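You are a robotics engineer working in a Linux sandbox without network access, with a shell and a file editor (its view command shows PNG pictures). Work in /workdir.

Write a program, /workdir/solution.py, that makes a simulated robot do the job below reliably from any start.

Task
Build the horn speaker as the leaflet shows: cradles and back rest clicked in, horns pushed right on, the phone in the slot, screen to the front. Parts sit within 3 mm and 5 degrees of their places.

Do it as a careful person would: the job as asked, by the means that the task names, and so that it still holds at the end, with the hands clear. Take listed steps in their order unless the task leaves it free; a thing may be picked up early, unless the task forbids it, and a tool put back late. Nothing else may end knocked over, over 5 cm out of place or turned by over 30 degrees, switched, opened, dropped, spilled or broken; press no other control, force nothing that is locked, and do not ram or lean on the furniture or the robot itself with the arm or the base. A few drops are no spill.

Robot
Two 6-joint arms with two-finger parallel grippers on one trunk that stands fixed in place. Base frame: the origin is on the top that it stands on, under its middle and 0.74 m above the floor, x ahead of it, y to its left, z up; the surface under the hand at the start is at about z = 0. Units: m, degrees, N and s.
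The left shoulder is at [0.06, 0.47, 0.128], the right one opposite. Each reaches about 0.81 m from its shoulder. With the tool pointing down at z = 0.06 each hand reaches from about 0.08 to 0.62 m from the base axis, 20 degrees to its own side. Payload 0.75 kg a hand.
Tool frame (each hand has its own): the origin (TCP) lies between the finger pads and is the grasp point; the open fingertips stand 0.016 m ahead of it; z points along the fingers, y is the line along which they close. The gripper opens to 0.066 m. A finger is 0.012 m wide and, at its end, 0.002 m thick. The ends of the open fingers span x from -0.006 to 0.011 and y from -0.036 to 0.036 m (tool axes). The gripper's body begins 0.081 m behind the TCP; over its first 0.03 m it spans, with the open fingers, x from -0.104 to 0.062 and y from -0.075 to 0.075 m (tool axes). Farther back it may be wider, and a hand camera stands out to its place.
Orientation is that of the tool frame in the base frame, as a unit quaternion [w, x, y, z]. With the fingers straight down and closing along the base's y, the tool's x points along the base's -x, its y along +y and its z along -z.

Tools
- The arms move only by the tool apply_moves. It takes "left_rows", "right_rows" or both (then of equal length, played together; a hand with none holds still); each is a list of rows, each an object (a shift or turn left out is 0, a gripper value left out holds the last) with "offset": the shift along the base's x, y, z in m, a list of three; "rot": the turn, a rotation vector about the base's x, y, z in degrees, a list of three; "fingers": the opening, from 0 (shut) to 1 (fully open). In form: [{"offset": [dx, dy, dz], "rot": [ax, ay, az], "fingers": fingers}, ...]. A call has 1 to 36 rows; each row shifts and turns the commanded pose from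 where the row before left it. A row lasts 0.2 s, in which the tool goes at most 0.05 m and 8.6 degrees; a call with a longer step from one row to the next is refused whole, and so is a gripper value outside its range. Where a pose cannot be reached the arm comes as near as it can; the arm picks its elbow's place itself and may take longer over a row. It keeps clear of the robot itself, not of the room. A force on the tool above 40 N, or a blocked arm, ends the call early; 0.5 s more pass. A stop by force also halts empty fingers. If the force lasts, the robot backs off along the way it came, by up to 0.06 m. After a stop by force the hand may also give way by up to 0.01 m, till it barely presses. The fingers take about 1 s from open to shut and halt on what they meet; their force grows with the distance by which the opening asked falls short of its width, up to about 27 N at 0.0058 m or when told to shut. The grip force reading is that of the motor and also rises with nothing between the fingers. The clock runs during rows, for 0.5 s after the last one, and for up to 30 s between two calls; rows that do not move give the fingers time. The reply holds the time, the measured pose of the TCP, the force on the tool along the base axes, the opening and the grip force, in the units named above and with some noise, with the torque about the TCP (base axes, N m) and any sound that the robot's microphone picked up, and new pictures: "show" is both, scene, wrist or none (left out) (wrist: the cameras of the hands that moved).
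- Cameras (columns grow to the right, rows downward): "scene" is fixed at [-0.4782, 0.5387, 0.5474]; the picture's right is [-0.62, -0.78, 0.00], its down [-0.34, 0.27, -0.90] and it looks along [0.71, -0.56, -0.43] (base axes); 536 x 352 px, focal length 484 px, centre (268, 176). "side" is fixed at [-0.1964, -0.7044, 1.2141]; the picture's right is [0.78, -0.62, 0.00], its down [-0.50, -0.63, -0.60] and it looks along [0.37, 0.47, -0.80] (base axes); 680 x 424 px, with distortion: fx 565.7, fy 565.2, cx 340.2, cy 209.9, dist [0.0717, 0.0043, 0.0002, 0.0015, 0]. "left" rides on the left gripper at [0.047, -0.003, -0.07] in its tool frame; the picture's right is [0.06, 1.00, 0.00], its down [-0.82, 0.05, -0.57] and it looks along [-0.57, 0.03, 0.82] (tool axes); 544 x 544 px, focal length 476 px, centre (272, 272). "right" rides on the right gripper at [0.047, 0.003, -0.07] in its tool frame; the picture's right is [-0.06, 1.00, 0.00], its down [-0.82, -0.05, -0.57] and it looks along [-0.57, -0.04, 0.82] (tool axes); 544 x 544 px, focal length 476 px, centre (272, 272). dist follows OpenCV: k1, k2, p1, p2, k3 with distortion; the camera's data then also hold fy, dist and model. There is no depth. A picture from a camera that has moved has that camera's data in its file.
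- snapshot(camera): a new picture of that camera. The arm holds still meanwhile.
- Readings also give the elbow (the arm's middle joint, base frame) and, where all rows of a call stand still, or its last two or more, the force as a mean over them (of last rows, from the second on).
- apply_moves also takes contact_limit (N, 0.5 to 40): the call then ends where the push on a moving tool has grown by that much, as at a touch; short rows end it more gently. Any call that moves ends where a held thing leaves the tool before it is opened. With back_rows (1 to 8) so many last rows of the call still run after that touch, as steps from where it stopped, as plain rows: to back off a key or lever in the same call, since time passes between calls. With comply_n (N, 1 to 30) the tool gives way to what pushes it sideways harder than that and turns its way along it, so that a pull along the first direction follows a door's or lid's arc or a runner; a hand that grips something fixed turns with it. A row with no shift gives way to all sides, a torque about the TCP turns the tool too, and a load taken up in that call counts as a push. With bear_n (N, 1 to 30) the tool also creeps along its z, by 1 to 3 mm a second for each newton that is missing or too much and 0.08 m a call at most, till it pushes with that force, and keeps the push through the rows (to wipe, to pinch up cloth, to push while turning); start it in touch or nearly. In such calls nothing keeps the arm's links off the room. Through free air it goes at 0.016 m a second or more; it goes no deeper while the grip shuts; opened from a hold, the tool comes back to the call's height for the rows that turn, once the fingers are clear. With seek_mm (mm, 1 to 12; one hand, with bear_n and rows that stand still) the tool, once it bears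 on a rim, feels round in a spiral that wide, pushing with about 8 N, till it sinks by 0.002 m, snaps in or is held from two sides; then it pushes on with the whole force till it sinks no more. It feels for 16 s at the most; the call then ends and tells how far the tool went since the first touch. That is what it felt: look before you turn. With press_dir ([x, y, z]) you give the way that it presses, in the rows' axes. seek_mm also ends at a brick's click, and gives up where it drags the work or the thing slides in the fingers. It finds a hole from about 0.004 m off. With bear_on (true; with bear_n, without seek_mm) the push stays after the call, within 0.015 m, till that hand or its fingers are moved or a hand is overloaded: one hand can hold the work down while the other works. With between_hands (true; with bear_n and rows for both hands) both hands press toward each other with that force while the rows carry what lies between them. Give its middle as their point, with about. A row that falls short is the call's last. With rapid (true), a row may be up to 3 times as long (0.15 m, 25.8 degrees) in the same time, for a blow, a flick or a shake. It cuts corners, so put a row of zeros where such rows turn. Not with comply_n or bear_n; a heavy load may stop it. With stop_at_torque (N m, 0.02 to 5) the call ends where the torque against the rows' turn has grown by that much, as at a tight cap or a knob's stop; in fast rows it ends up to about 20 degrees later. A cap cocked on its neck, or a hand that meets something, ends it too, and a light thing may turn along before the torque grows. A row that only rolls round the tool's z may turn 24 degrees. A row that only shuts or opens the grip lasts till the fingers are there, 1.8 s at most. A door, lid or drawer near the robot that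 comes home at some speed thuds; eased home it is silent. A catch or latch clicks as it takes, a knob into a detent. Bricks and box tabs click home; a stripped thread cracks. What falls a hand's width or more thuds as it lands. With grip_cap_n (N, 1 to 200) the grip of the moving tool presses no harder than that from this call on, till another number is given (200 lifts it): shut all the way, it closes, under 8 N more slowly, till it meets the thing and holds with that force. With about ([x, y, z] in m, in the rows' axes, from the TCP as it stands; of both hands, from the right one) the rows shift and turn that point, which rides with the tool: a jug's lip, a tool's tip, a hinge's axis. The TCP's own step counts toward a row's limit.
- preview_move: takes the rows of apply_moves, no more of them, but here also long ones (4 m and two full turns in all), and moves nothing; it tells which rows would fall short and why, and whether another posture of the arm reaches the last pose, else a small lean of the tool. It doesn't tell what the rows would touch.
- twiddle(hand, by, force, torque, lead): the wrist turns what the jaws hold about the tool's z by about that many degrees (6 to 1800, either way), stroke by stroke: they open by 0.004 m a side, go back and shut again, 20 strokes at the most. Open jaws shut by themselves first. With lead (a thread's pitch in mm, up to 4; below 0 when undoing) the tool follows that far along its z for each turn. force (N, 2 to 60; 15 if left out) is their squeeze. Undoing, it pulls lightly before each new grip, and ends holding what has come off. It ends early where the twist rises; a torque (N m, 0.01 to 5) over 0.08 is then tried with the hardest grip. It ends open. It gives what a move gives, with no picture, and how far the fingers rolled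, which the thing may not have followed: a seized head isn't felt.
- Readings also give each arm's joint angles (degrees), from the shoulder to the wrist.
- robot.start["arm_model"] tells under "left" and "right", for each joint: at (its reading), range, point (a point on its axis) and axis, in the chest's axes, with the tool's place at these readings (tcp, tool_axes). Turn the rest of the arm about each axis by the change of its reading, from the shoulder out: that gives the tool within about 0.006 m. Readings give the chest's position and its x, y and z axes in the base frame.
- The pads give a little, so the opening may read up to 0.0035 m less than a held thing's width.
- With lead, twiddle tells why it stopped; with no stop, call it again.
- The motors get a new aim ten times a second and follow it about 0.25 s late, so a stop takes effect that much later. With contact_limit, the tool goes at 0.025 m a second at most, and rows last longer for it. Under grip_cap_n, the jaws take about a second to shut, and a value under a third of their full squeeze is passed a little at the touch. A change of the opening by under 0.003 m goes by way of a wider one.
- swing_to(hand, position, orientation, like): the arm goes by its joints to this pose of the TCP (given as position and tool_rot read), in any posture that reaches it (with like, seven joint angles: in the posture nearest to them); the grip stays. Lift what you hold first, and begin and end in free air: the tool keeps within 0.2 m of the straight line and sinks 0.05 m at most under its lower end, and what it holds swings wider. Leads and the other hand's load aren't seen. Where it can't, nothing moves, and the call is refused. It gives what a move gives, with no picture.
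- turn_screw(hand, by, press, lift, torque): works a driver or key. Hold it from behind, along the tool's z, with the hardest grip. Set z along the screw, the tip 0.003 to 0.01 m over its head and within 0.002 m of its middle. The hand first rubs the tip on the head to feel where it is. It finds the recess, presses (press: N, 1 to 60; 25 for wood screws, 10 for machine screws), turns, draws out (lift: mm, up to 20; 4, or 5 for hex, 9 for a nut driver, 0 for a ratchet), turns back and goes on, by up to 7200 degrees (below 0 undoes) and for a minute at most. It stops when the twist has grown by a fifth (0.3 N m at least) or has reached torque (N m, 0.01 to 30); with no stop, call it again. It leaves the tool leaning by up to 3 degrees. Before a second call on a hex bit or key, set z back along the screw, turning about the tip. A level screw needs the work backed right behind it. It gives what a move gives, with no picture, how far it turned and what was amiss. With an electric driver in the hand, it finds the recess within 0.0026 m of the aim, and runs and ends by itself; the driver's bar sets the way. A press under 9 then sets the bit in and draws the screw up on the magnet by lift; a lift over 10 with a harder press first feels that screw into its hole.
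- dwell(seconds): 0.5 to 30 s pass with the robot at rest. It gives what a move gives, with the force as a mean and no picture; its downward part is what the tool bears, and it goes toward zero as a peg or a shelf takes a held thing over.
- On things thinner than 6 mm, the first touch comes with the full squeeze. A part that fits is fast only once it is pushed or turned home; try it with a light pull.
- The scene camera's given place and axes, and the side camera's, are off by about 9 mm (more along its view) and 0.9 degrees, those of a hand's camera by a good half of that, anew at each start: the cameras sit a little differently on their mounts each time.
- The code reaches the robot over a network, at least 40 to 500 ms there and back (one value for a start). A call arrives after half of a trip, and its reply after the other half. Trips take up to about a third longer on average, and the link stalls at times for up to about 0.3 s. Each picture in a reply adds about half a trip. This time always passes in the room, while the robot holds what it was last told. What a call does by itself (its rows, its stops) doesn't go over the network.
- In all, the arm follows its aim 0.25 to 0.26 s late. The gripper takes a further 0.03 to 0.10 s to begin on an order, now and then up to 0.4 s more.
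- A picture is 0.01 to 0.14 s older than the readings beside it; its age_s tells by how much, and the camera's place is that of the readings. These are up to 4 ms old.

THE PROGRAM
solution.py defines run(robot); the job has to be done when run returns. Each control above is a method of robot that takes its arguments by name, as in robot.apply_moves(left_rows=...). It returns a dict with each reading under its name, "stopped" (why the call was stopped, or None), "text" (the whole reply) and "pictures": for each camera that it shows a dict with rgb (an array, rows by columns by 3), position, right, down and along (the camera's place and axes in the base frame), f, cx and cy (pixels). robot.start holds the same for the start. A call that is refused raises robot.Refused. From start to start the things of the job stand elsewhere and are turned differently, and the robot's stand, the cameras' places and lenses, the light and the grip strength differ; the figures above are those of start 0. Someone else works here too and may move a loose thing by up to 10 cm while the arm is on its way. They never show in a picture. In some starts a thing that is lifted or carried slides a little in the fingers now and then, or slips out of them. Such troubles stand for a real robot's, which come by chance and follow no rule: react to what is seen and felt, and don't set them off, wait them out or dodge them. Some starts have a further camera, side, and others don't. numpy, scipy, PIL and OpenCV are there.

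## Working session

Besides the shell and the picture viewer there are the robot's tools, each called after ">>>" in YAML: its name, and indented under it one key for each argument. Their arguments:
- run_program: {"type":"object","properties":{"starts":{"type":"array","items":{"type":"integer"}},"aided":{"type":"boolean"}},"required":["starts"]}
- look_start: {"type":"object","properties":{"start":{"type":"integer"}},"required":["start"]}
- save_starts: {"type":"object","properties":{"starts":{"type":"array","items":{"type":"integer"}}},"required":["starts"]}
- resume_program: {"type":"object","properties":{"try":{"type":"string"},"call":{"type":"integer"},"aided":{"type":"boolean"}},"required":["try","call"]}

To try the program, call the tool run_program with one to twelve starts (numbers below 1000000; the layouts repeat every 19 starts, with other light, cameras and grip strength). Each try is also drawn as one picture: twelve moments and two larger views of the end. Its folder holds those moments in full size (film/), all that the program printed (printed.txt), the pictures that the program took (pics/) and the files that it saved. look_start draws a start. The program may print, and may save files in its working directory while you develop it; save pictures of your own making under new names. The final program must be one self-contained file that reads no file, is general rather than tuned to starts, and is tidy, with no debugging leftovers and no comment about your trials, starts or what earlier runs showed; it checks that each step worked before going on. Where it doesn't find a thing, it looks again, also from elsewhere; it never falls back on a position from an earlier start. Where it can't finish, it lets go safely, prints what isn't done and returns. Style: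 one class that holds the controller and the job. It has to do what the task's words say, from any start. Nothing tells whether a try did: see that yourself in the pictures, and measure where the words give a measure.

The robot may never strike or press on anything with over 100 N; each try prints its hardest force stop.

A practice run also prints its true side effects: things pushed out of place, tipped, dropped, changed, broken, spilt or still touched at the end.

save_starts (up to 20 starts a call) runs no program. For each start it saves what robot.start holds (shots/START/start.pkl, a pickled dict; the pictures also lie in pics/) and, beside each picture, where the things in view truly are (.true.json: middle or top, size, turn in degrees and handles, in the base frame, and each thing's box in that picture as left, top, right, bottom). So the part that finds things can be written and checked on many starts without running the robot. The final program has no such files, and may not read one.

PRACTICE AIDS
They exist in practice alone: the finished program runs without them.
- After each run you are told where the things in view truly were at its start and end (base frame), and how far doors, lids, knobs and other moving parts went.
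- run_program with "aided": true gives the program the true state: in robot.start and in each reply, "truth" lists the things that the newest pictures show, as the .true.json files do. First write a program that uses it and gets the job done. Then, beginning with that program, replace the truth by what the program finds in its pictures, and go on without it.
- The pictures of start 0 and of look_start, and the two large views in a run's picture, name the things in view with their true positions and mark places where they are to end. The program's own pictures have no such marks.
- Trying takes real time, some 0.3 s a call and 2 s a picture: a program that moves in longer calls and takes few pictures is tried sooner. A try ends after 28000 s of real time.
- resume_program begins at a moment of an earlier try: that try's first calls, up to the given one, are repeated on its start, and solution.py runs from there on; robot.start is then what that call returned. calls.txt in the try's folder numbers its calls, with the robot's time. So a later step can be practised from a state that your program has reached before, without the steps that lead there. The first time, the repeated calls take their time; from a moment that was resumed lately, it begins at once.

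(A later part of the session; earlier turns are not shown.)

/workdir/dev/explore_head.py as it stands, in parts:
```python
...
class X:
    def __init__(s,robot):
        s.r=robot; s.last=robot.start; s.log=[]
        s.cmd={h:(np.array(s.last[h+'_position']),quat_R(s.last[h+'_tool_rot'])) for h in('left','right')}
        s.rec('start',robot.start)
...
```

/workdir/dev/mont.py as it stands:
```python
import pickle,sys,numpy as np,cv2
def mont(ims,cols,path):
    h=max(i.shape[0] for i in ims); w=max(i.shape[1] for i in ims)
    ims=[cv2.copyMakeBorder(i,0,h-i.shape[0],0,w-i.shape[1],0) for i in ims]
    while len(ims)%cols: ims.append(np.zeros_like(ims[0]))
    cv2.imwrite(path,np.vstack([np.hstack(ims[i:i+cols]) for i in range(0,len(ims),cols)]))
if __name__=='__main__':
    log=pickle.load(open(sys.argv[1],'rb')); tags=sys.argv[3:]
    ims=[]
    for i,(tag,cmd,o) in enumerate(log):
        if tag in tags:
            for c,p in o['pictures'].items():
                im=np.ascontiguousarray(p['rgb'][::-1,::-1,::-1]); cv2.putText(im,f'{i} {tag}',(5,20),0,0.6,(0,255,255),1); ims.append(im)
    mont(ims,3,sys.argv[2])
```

View /workdir/tmp/a.png

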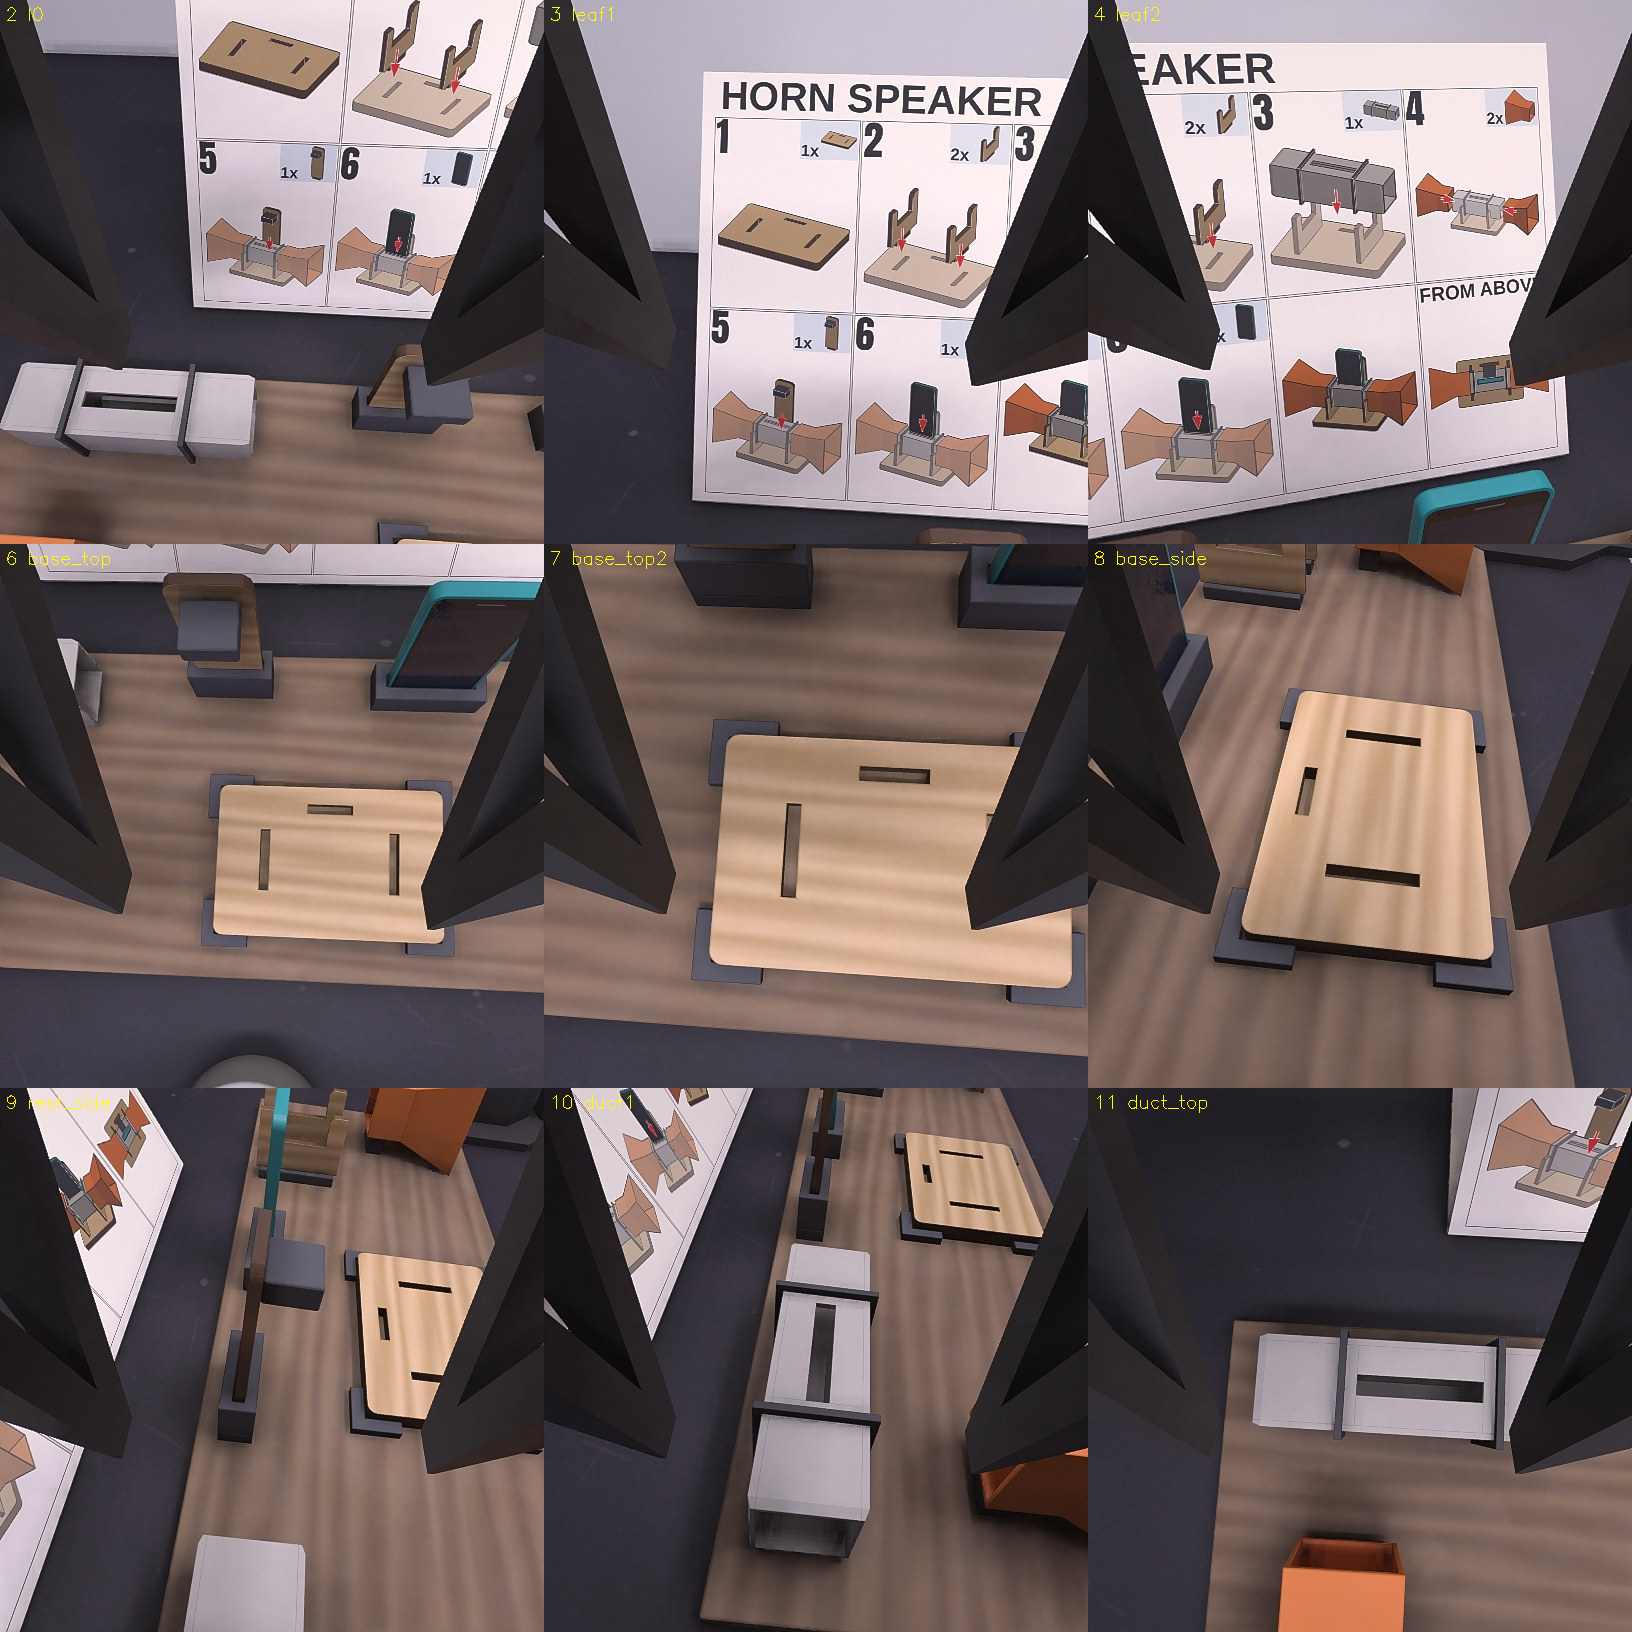

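View /workdir/tmp/b.png

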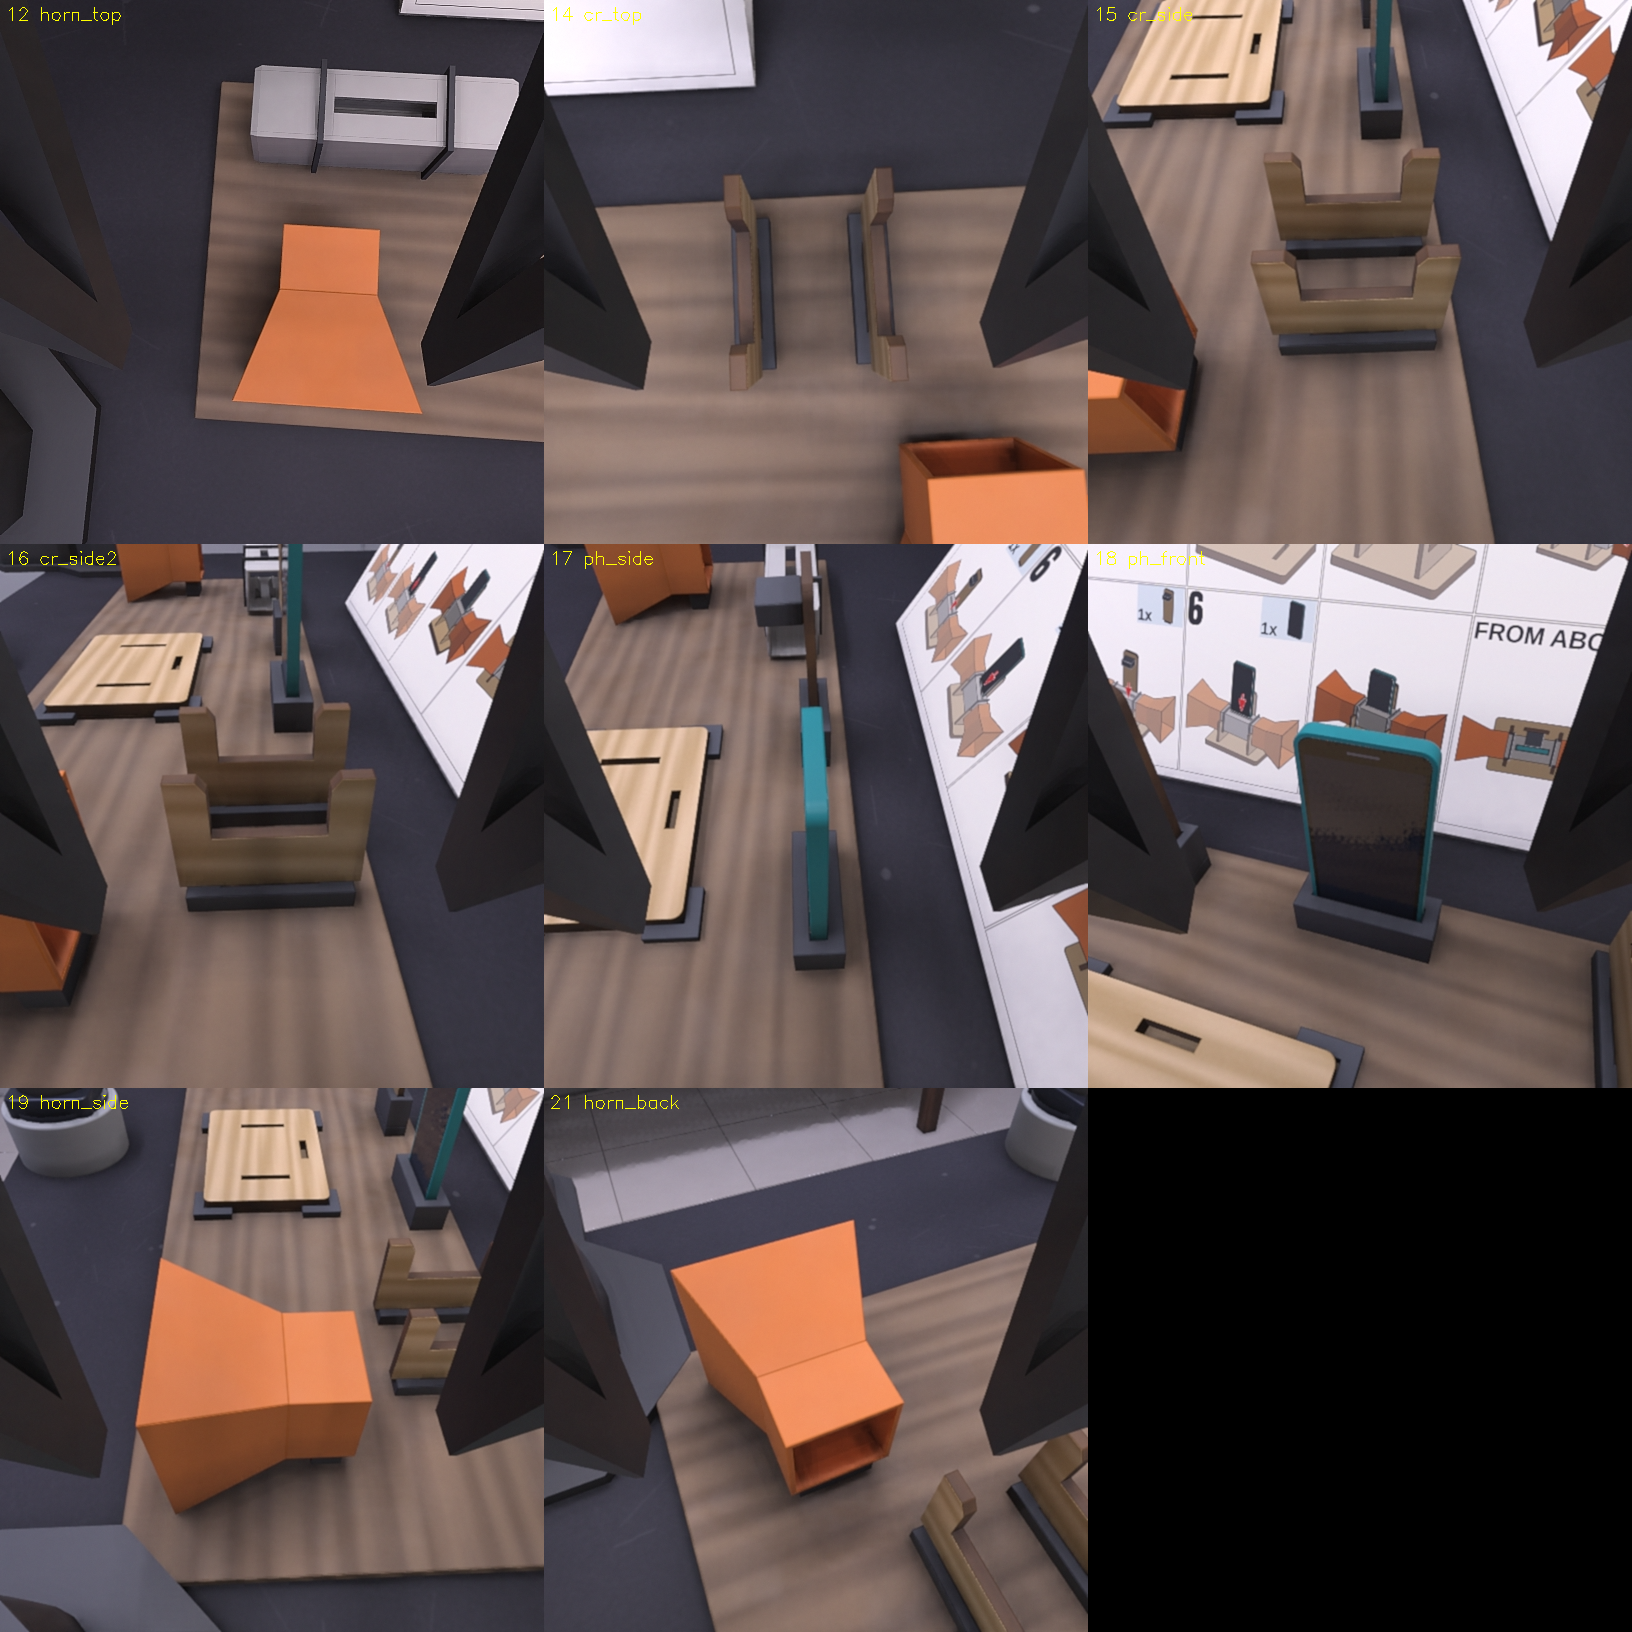

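```bash
cd /workdir
cat > tmp/z.py <<'E'
import pickle,cv2,numpy as np,sys
sys.path.insert(0,'dev')
from mont import mont
log=pickle.load(open('runs/003_start5/log.pkl','rb'))
def im(i): return np.ascontiguousarray(list(log[i][2]['pictures'].values())[0]['rgb'][::-1,::-1,::-1])
def crop(I,x,y,w): return cv2.resize(I[y:y+w,x:x+w],(520,520),interpolation=cv2.INTER_CUBIC)
s9=np.ascontiguousarray(pickle.load(open('shots/9/start.pkl','rb'))['pictures']['left']['rgb'][::-1,::-1,::-1])
s17=np.ascontiguousarray(pickle.load(open('shots/17/start.pkl','rb'))['pictures']['left']['rgb'][::-1,::-1,::-1])
mont([crop(s9,240,0,190),crop(s17,330,220,130),crop(im(18),414,150,130),crop(im(16),150,150,240),crop(im(10),180,140,340),crop(im(9),170,100,260)],3,'tmp/a.png')
E
python3 tmp/z.py
```

```text
(no output)
```

View /workdir/tmp/a.png

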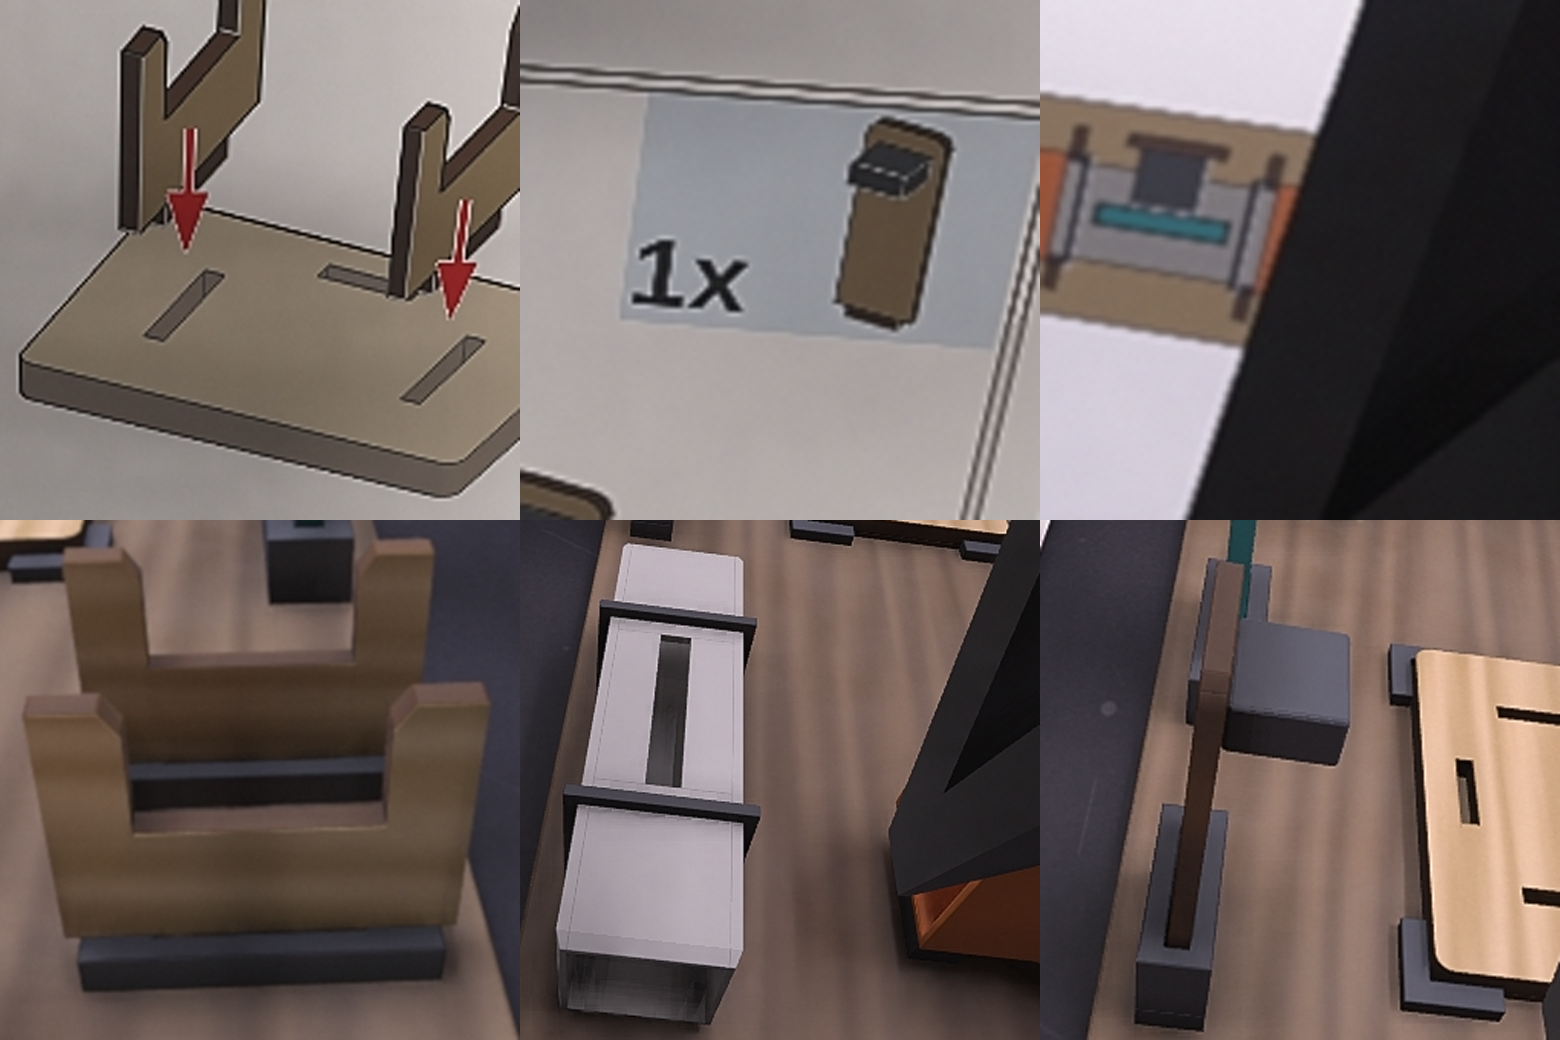

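```bash
cd /workdir; cat > dev/core0.py <<'E'
"""First vision core, used for measuring the parts."""
import numpy as np, cv2
from types import SimpleNamespace as NS
from scipy.spatial import ConvexHull
from scipy.spatial.transform import Rotation as Rot
from scipy.ndimage import map_coordinates
def pose(p=(0,0,0),R=None):
    T=np.eye(4); T[:3,3]=p
    if R is not None: T[:3,:3]=R
    return T
def rot(v): return Rot.from_rotvec(v,degrees=True).as_matrix()
def inv(T): return pose(-T[:3,:3].T@T[:3,3],T[:3,:3].T)
def app(T,P): return P@T[:3,:3].T+T[:3,3]
def twist(x): return pose(x[:3],Rot.from_rotvec(x[3:]).as_matrix())
def quat_R(q): return Rot.from_quat([q[1],q[2],q[3],q[0]]).as_matrix()
COL=dict(table=(50,48,58),board=(150,120,100),base=(225,185,145),burnt=(90,65,45),dark=(72,70,82),orange=(245,135,80),grey=(190,182,190),teal=(70,160,165),wood=(160,125,80),finger=(35,33,36),screen=(50,45,48),edge=(130,100,82))
MATS=list(COL); ALB=np.log(np.array([COL[m] for m in MATS],float)+8)
def box(x0,x1,y0,y1,z0,z1): return np.array([(x,y,z) for x in(x0,x1) for y in(y0,y1) for z in(z0,z1)],float)
def prism(poly,axis,lo,hi): return np.array([np.insert(np.array(p,float),axis,t) for p in poly for t in(lo,hi)])
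def rounded(a0,a1,b0,b1,r,corners=(0,1,2,3),n=3):
    out=[]
    for k,(a,b,sa,sb) in enumerate([(a1,b1,1,1),(a0,b1,-1,1),(a0,b0,-1,-1),(a1,b0,1,-1)]):
        if k in corners: out+=[(a-sa*r+sa*r*np.cos(t),b-sb*r+sb*r*np.sin(t)) for t in np.linspace(0,np.pi/2,n+1)]
        else: out.append((a,b))
    return out
def shape(pieces,step=2.0):
    """pieces: (mat, vertices in mm)"""
    planes=[];mats=[];ia=[];ib=[];fr=[];off=0
    for m,V in pieces:
        H=ConvexHull(V); eq=H.equations
        _,u=np.unique(np.round(eq,3),axis=0,return_index=True)
        planes.append(eq[u]*[1,1,1,1e-3]); mats.append(MATS.index(m))
        for i,s in enumerate(H.simplices):
            for k,j in enumerate(H.neighbors[i]):
                if j>i and eq[i,:3]@eq[j,:3]<0.9995:
                    a,b=np.delete(s,k); L=np.linalg.norm(V[a]-V[b]); n=max(1,int(round(L/(step if L<160 else 3*step))))
                    for t in (np.arange(n)+.5)/n: ia.append(a+off);ib.append(b+off);fr.append(t)
        off+=len(V)
    S=NS(planes=planes,mats=mats,ia=np.array(ia),ib=np.array(ib),fr=np.array(fr)[:,None])
    S.verts=[V*1e-3 for _,V in pieces]
    S.pts,S.dirs=samples(S,pieces)
    return S
def samples(S,pieces):
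    V=np.vstack([v for _,v in pieces])*1e-3; d=V[S.ib]-V[S.ia]
    return V[S.ia]+d*S.fr,d/np.linalg.norm(d,axis=1,keepdims=True)
def view(p):
    R=Rot.from_matrix(np.array([p['right'],p['down'],p['along']]).T).as_matrix()
    img=cv2.GaussianBlur(p['rgb'].astype(np.float32),(0,0),0.7)
    lg=np.log(img+8)
    return NS(T=pose(p['position'],R),T0=pose(p['position'],R),f=p['f'],c=np.array([p['cx'],p['cy']])-0.5,rgb=p['rgb'],img=img,lg=lg,size=np.array(img.shape[1::-1]))
def proj(v,Pc): return Pc[...,:2]/Pc[...,2:]*v.f+v.c
def cast(v,uv,things):
    D=np.c_[(uv-v.c)/v.f,np.ones(len(uv))]
    depth=np.full(len(uv),9.);mat=np.zeros(len(uv),int);nrm=np.tile([0,0,1.],(len(uv),1));who=np.full(len(uv),-1)
    for k,(S,T) in enumerate(things):
        M=inv(T)@v.T; o=M[:3,3]; d=D@M[:3,:3].T; C=inv(M)
        for pl,m,V in zip(S.planes,S.mats,S.verts):
            Vc=app(C,V)
            if Vc[:,2].max()<0.005: continue
            if Vc[:,2].min()>0.005:
                q=proj(v,Vc); i=np.flatnonzero(((uv>=q.min(0))&(uv<=q.max(0))).all(1))
            else: i=np.arange(len(uv))
            if not len(i): continue
            den=d[i]@pl[:,:3].T; den[np.abs(den)<1e-12]=1e-12
            t=-(pl[:,:3]@o+pl[:,3])/den
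            ti=np.where(den<0,t,-np.inf); f=ti.argmax(1); t0=ti.max(1); t1=np.where(den>0,t,np.inf).min(1)
            h=(t0<=t1)&(t0>0)&(t0<depth[i]); i=i[h]
            depth[i]=t0[h];mat[i]=m;nrm[i]=pl[f[h],:3]@T[:3,:3].T;who[i]=k
    return depth,mat,nrm,who
def edges(v,things,which):
    out=[]
    for k in which:
        S,T=things[k]; C=inv(v.T)@T; P=app(C,S.pts); i=np.flatnonzero(P[:,2]>0.02)
        uv=proj(v,P[i]); ok=((uv>4)&(uv<v.size-5)).all(1); i=i[ok];uv=uv[ok]
        t=proj(v,P[i]+1e-3*S.dirs[i]@C[:3,:3].T)-uv; L=np.linalg.norm(t,axis=1)
        ok=L>0.25e-3*v.f/P[i,2]
        n=np.c_[-t[:,1],t[:,0]]/(L[:,None]+1e-12)
        out.append((np.full(ok.sum(),k),i[ok],uv[ok],n[ok],P[i[ok],2]))
    k,i,uv,n,z=[np.concatenate(a) for a in zip(*out)]
    vis=cast(v,uv,things)[0]>z-5e-4
    k,i,uv,n,z=k[vis],i[vis],uv[vis],n[vis],z[vis]
    N=len(k); dep,mat,nrm,who=cast(v,np.vstack([uv+1.5*n,uv-1.5*n]),things)
    col=ALB[mat]+np.log(0.5+0.5*np.clip(nrm[:,2:],-0.3,1))
    ok=((mat[:N]!=mat[N:])|((nrm[:N]*nrm[N:]).sum(1)<0.85))&(np.minimum(dep[:N],dep[N:])>z-0.012)
    return NS(k=k[ok],i=i[ok],uv=uv[ok],n=n[ok],d=(col[:N]-col[N:])[ok])
def bil(img,uv):
    sh=uv.shape[:-1]; u=uv.reshape(-1,2).astype(np.float32); n=len(u); pad=(-n)%1000
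    u=np.vstack([u,np.zeros((pad,2),np.float32)]).reshape(-1,1000,2)
    return cv2.remap(img,u,None,cv2.INTER_LINEAR,borderMode=cv2.BORDER_REPLICATE).reshape(-1,img.shape[2])[:n].reshape(*sh,-1)
def response(g,d):
    L=np.linalg.norm(d,axis=-1); s=(g*d).sum(-1)/(L+1e-6)
    return np.where(L>0.5,s,0.7*np.linalg.norm(g,axis=-1))
def match(v,E,R):
    s=np.arange(-R-2,R+2.01,0.5); P=E.uv[:,None]+s[None,:,None]*E.n[:,None]
    t=np.c_[-E.n[:,1],E.n[:,0]][:,None]
    c=(bil(v.img,P)+bil(v.img,P+1.5*t)+bil(v.img,P-1.5*t))/3
    g=c[:,4:]-c[:,:-4]; s=s[2:-2]
    lin=response(g,E.d[:,None]); rel=lin/((c[:,4:]+c[:,:-4]).mean(-1)/2+15)
    pk=(lin[:,1:-1]>=lin[:,:-2])&(lin[:,1:-1]>lin[:,2:])
    q=rel[:,1:-1]/(rel[:,1:-1].clip(0)+0.2)
    sc=np.where(pk,q*np.exp(-0.5*(s[1:-1]/R*1.2)**2),0); j=sc.argmax(1); a=np.arange(len(j))
    l0,l1,l2=lin[a,j],lin[a,j+1],lin[a,j+2]
    off=s[j+1]+0.25*(l0-l2)/np.minimum(l0-2*l1+l2,-1e-6)
    w=np.where(sc[a,j]>0,q[a,j],0); w[w<0.2]=0
    return np.where(w>0,off,0),w
def pts_of(E,things):
    P=np.zeros((len(E.k),3))
    for k in np.unique(E.k): m=E.k==k; P[m]=app(things[k][1],things[k][0].pts[E.i[m]])
    return P
def coarse(v,things,which,rng=60,rolls=(-6,-4.5,-3,-1.5,0,1.5,3,4.5,6),scales=(-0.012,0,0.012)):
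    E=edges(v,things,which); sel=np.random.default_rng(0).permutation(len(E.k))[:300]
    P=app(inv(v.T),pts_of(E,things))[sel]; n=E.n[sel]; d=E.d[sel]
    b=cv2.GaussianBlur(v.lg,(0,0),1.8); G=np.dstack([cv2.Sobel(b,-1,1,0),cv2.Sobel(b,-1,0,1)])*0.6
    st=np.arange(-rng,rng+1,4)/v.f; best=(-1,None)
    W=np.array([(a,b_,0) for a in st for b_ in st]); Rs=Rot.from_rotvec(W).as_matrix()
    for r in rolls:
      for z in scales:
        T=pose((0,0,z),rot((0,0,r))); Q=app(T,P)@Rs.transpose(0,2,1); uv=np.round(proj(v,Q)).astype(int)
        ins=((uv>=0)&(uv<v.size)).all(-1); uv=np.clip(uv,0,v.size-1); g=G[uv[...,1],uv[...,0]]
        s=response(g[...,:3]*n[:,:1]+g[...,3:]*n[:,1:],d).clip(0); sc=(s/(s+0.3)*ins).mean(1); j=sc.argmax()
        if sc[j]>best[0]: best=(sc[j],pose(R=Rs[j])@T)
    v.T=v.T@inv(best[1]); return best[0]
def jac_cam(v,Pc,n):
    """d(normal displacement)/d(point in camera frame)"""
    z=Pc[:,2:]; return np.c_[n*v.f/z,-(n*Pc[:,:2]).sum(1,keepdims=True)*v.f/z**2]
def fit_cam(v,things,which,Rs=(10,7,5,3,2,2)):
    for R in Rs:
        E=edges(v,things,which); off,w=match(v,E,R); Pc=app(inv(v.T),pts_of(E,things))
        a=jac_cam(v,Pc,E.n); J=np.c_[a,np.cross(Pc,a)]; x=np.zeros(6)
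        for it in range(5):
            r=off-J@x; W=w/(1+(r/(0.25*R))**2)
            x=np.linalg.solve(J.T@(J*W[:,None])+np.diag([1/0.01**2]*3+[1/0.05**2]*3),J.T@(W*off))
        v.T=v.T@inv(twist(x))
    r=off-J@x
    return ((np.abs(r)<1)&(w>0)).mean()
def draw(v,things,which,sc=2,R=2):
    im=cv2.resize(v.rgb[:,:,::-1],None,fx=sc,fy=sc,interpolation=cv2.INTER_CUBIC)
    E=edges(v,things,which); off,w=match(v,E,R)
    for p,o,ww in zip(E.uv,off,w):
        cv2.circle(im,tuple(np.round(((p+.5)*sc-.5)*8).astype(int)),8,(0,255,0) if ww>0 and abs(o)<0.8 else (0,0,255),-1,cv2.LINE_AA,3)
    return np.ascontiguousarray(im[::-1,::-1])
E
cat > dev/geo0.py <<'E'
from core0 import *
D=dict(slot_y=42,slot_l=20.3,slot_w=3.3,slot_x=0,rs_x=38,rs_l=15.3,rs_w=3.3,base_r=6,
 stop_o=6.5,stop_l=22,stop_h=15,
 cx=103,c1=-190,c2=-245,ch_l=35,ch_i=3.8,ch_o=8,ch_h=19,
 px=123,py=-65,ph_l=36,ph_w=11,ph_h=29,ph_iw=5,ph_il=30,
 rx=126,ry=70,rh_l=29,rh_w=10,rh_h=29,rh_iw=3.8,rh_il=23,
 cr_n=23.3,cr_nz=34,cr_ch=4,cr_cz=4,cr_sh=12,cr_tab=20,cr_t=3,
 d_w=23,d_f0=34.5,d_f1=38,d_sl=30,d_sw=5,d_sx=0,d_ch=2,d_cl=3,d_in=20,
 h_n=26,h_nl=32,h_in=23.3,h_l=89,h_m=44,h_sx0=12,h_sx1=25,h_sw=20,
 p_r=7,r_r=6,r_pw=15,r_p0=98,r_p1=114,r_pd=29,r_sh=11,r_tab=15)
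def board(d):
    d=NS(**d); P=[('board',box(-80,150,-350,350,0,9))]
    for sx in(-1,1):
        for sy in(-1,1):
            P+=[('dark',box(sx*(50+d.stop_o),sx*(50+d.stop_o-d.stop_l-6),sy*75.4,sy*(75+d.stop_o),9,d.stop_h)),('dark',box(sx*(50+d.stop_o),sx*50.4,sy*(75+d.stop_o-d.stop_l-6),sy*75.4,9,d.stop_h))]
    for c in(d.c1,d.c2):
        for s in(-1,1): P.append(('dark',box(d.cx-d.ch_l,d.cx+d.ch_l,c+s*d.ch_i,c+s*d.ch_o,9,d.ch_h)))
    for x,y,l,w,h,iw,il in((d.px,d.py,d.ph_l,d.ph_w,d.ph_h,d.ph_iw,d.ph_il),(d.rx,d.ry,d.rh_l,d.rh_w,d.rh_h,d.rh_iw,d.rh_il)):
        for s in(-1,1): P+=[('dark',box(x+s*iw,x+s*w,y-l,y+l,9,h)),('dark',box(x-iw,x+iw,y+s*il,y+s*l,9,h))]
    for s in(-1,1): P.append(('dark',box(d.h_sx0,d.h_sx1,s*275-d.h_sw,s*275+d.h_sw,9,53-d.h_n)))
    return P
def base(d):
    d=NS(**d); P=[('base',prism(rounded(-50,50,-75,75,d.base_r),2,20.95,21)),('burnt',prism(rounded(-50,50,-75,75,d.base_r),2,9,20.95))]
    for s in(-1,1): P.append(('burnt',box(d.slot_x-d.slot_l,d.slot_x+d.slot_l,s*d.slot_y-d.slot_w,s*d.slot_y+d.slot_w,20,21.02)))
    P.append(('burnt',box(d.rs_x-d.rs_w,d.rs_x+d.rs_w,-d.rs_l,d.rs_l,20,21.02)))
    return P
def cradle(d):
    d=NS(**d); t=d.cr_t; P=[('wood',box(-d.cr_tab,d.cr_tab,-t,t,0,d.cr_sh)),('wood',box(-d.cr_n,d.cr_n,-t,t,d.cr_sh,d.cr_nz))]
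    for s in(-1,1): P.append(('wood',prism([(s*38,d.cr_sh),(s*38,60),(s*(d.cr_n+d.cr_ch),60),(s*d.cr_n,60-d.cr_cz),(s*d.cr_n,d.cr_sh)],1,-t,t)))
    return P
def duct(d):
    d=NS(**d); w=d.d_w; e=w-d.d_ch
    P=[('grey',np.vstack([box(-w,w,-78+d.d_cl,78-d.d_cl,-w,w),box(-e,e,-78,78,-e,e)])),('burnt',box(d.d_sx-d.d_sw,d.d_sx+d.d_sw,-d.d_sl,d.d_sl,w-1,w+.02))]
    for s in(-1,1): P+=[('dark',box(-26,26,s*d.d_f0,s*d.d_f1,-26,26)),('dark',box(-d.d_in,d.d_in,s*77,s*78.02,-d.d_in,d.d_in))]
    return P
def horn(d):
    d=NS(**d); n=d.h_n; m=d.h_m; x1=d.h_l/2; x0=x1-d.h_nl
    return [('orange',box(x0,x1,-n,n,-n,n)),('orange',np.vstack([box(x0,x0,-n,n,-n,n)[:4],box(-x1,-x1,-m,m,-m,m)[:4]])),('burnt',box(x1-1,x1+.02,-d.h_in,d.h_in,-d.h_in,d.h_in))]
def phone(d):
    d=NS(**d); return [('teal',prism(rounded(-29,29,0,124,d.p_r),0,-4,4)),('screen',prism(rounded(-27,27,2,122,d.p_r-2),0,-4.05,-3))]
def rest(d):
    d=NS(**d); return [('wood',prism(rounded(-22,22,d.r_sh,126,d.r_r,(0,1)),0,-3,3)),('wood',box(-3,3,-d.r_tab,d.r_tab,0,d.r_sh)),('dark',box(-d.r_pd,-3,-d.r_pw,d.r_pw,d.r_p0,d.r_p1))]
E
cat > tmp/f1.py <<'E'
import sys,pickle,time; sys.path.insert(0,'dev')
from geo0 import *
from mont import mont
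log=pickle.load(open('runs/003_start5/log.pkl','rb'))
B=pose((0.18,-0.045,0))
fs=[board,base,cradle,cradle,duct,horn,horn,phone,rest]
Ts=[B,B,B@pose((.103,-.19,.01)),B@pose((.103,-.245,.01)),pose((.293,.2,.035)),pose((.1705,.23,.053)),pose((.1705,-.32,.053)),B@pose((.123,-.065,.009)),B@pose((.126,.07,.009),rot((0,-2,0)))]
things=[(shape(f(D)),T) for f,T in zip(fs,Ts)]
ims=[];V={}
for i,(tag,cmd,o) in enumerate(log):
    if i in(6,7,8,9,10,11,12,14,15,16,17,18,19,21):
        v=view(list(o['pictures'].values())[0]); t=time.time()
        s=coarse(v,things,range(9)); t1=time.time(); q=fit_cam(v,things,range(9))
        M=inv(v.T0)@v.T
        print(i,tag,round(s,2),round(q,2),np.round((v.T[:3,3]-v.T0[:3,3])*1000,1),np.round(Rot.from_matrix(M[:3,:3]).as_rotvec(degrees=True),1),round(t1-t,2),round(time.time()-t1,2))
        V[i]=v.T
        ims.append(draw(v,things,range(9),1))
pickle.dump(V,open('tmp/V.pkl','wb'))
mont([ims[k] for k in (0,2,3,4,6,7,9,11,12)],3,'tmp/a.png')
E
python3 tmp/f1.py
```

```text
6 base_top 0.41 0.52 [10.3 11.4 18.6] [1.  0.2 1.2] 2.07 0.3
7 base_top2 0.31 0.54 [14.5  5.4 20.5] [3.2 0.7 0.4] 2.57 0.26
8 base_side 0.43 0.62 [ 5.4  8.8 15.7] [ 0.3 -1.4 -2.4] 2.21 0.33
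9 rest_side 0.45 0.46 [ 2.1  9.2 12.6] [-0.8 -1.5 -2.2] 1.93 0.39
10 duct1 0.58 0.57 [ 2.3  6.5 14.9] [-1.  -1.4 -2.4] 1.98 0.57
11 duct_top 0.45 0.43 [-6.6 -2.8 18.2] [-1.6  0.9 -0.1] 2.18 0.12
12 horn_top 0.49 0.47 [ 8.5  4.4 20.5] [ 2.4 -0.2  0.5] 2.19 0.16
14 cr_top 0.34 0.42 [-0.   4.7 -4.3] [-1.8  0.1 -0.4] 2.55 0.16
15 cr_side 0.49 0.56 [-2.1  4.  -1.3] [-1.3 -0.5 -2. ] 2.04 0.31
16 cr_side2 0.46 0.62 [-1.6  3.2 -0.5] [-0.8 -0.4 -2.1] 2.36 0.55
17 ph_side 0.43 0.51 [-2.   4.8 -3.1] [-1.8 -0.  -1.6] 2.12 0.32
18 ph_front 0.4 0.49 [-3.   3.2 -1.8] [-2.3  1.5 -0.6] 2.43 0.22
19 horn_side 0.49 0.62 [-1.2  3.8 -1.2] [-1.2 -0.3 -1.8] 2.86 0.71
21 horn_back 0.33 0.4 [-6.3  2.4 -1.2] [ 0.5 -0.4 -2. ] 2.5 0.25
```

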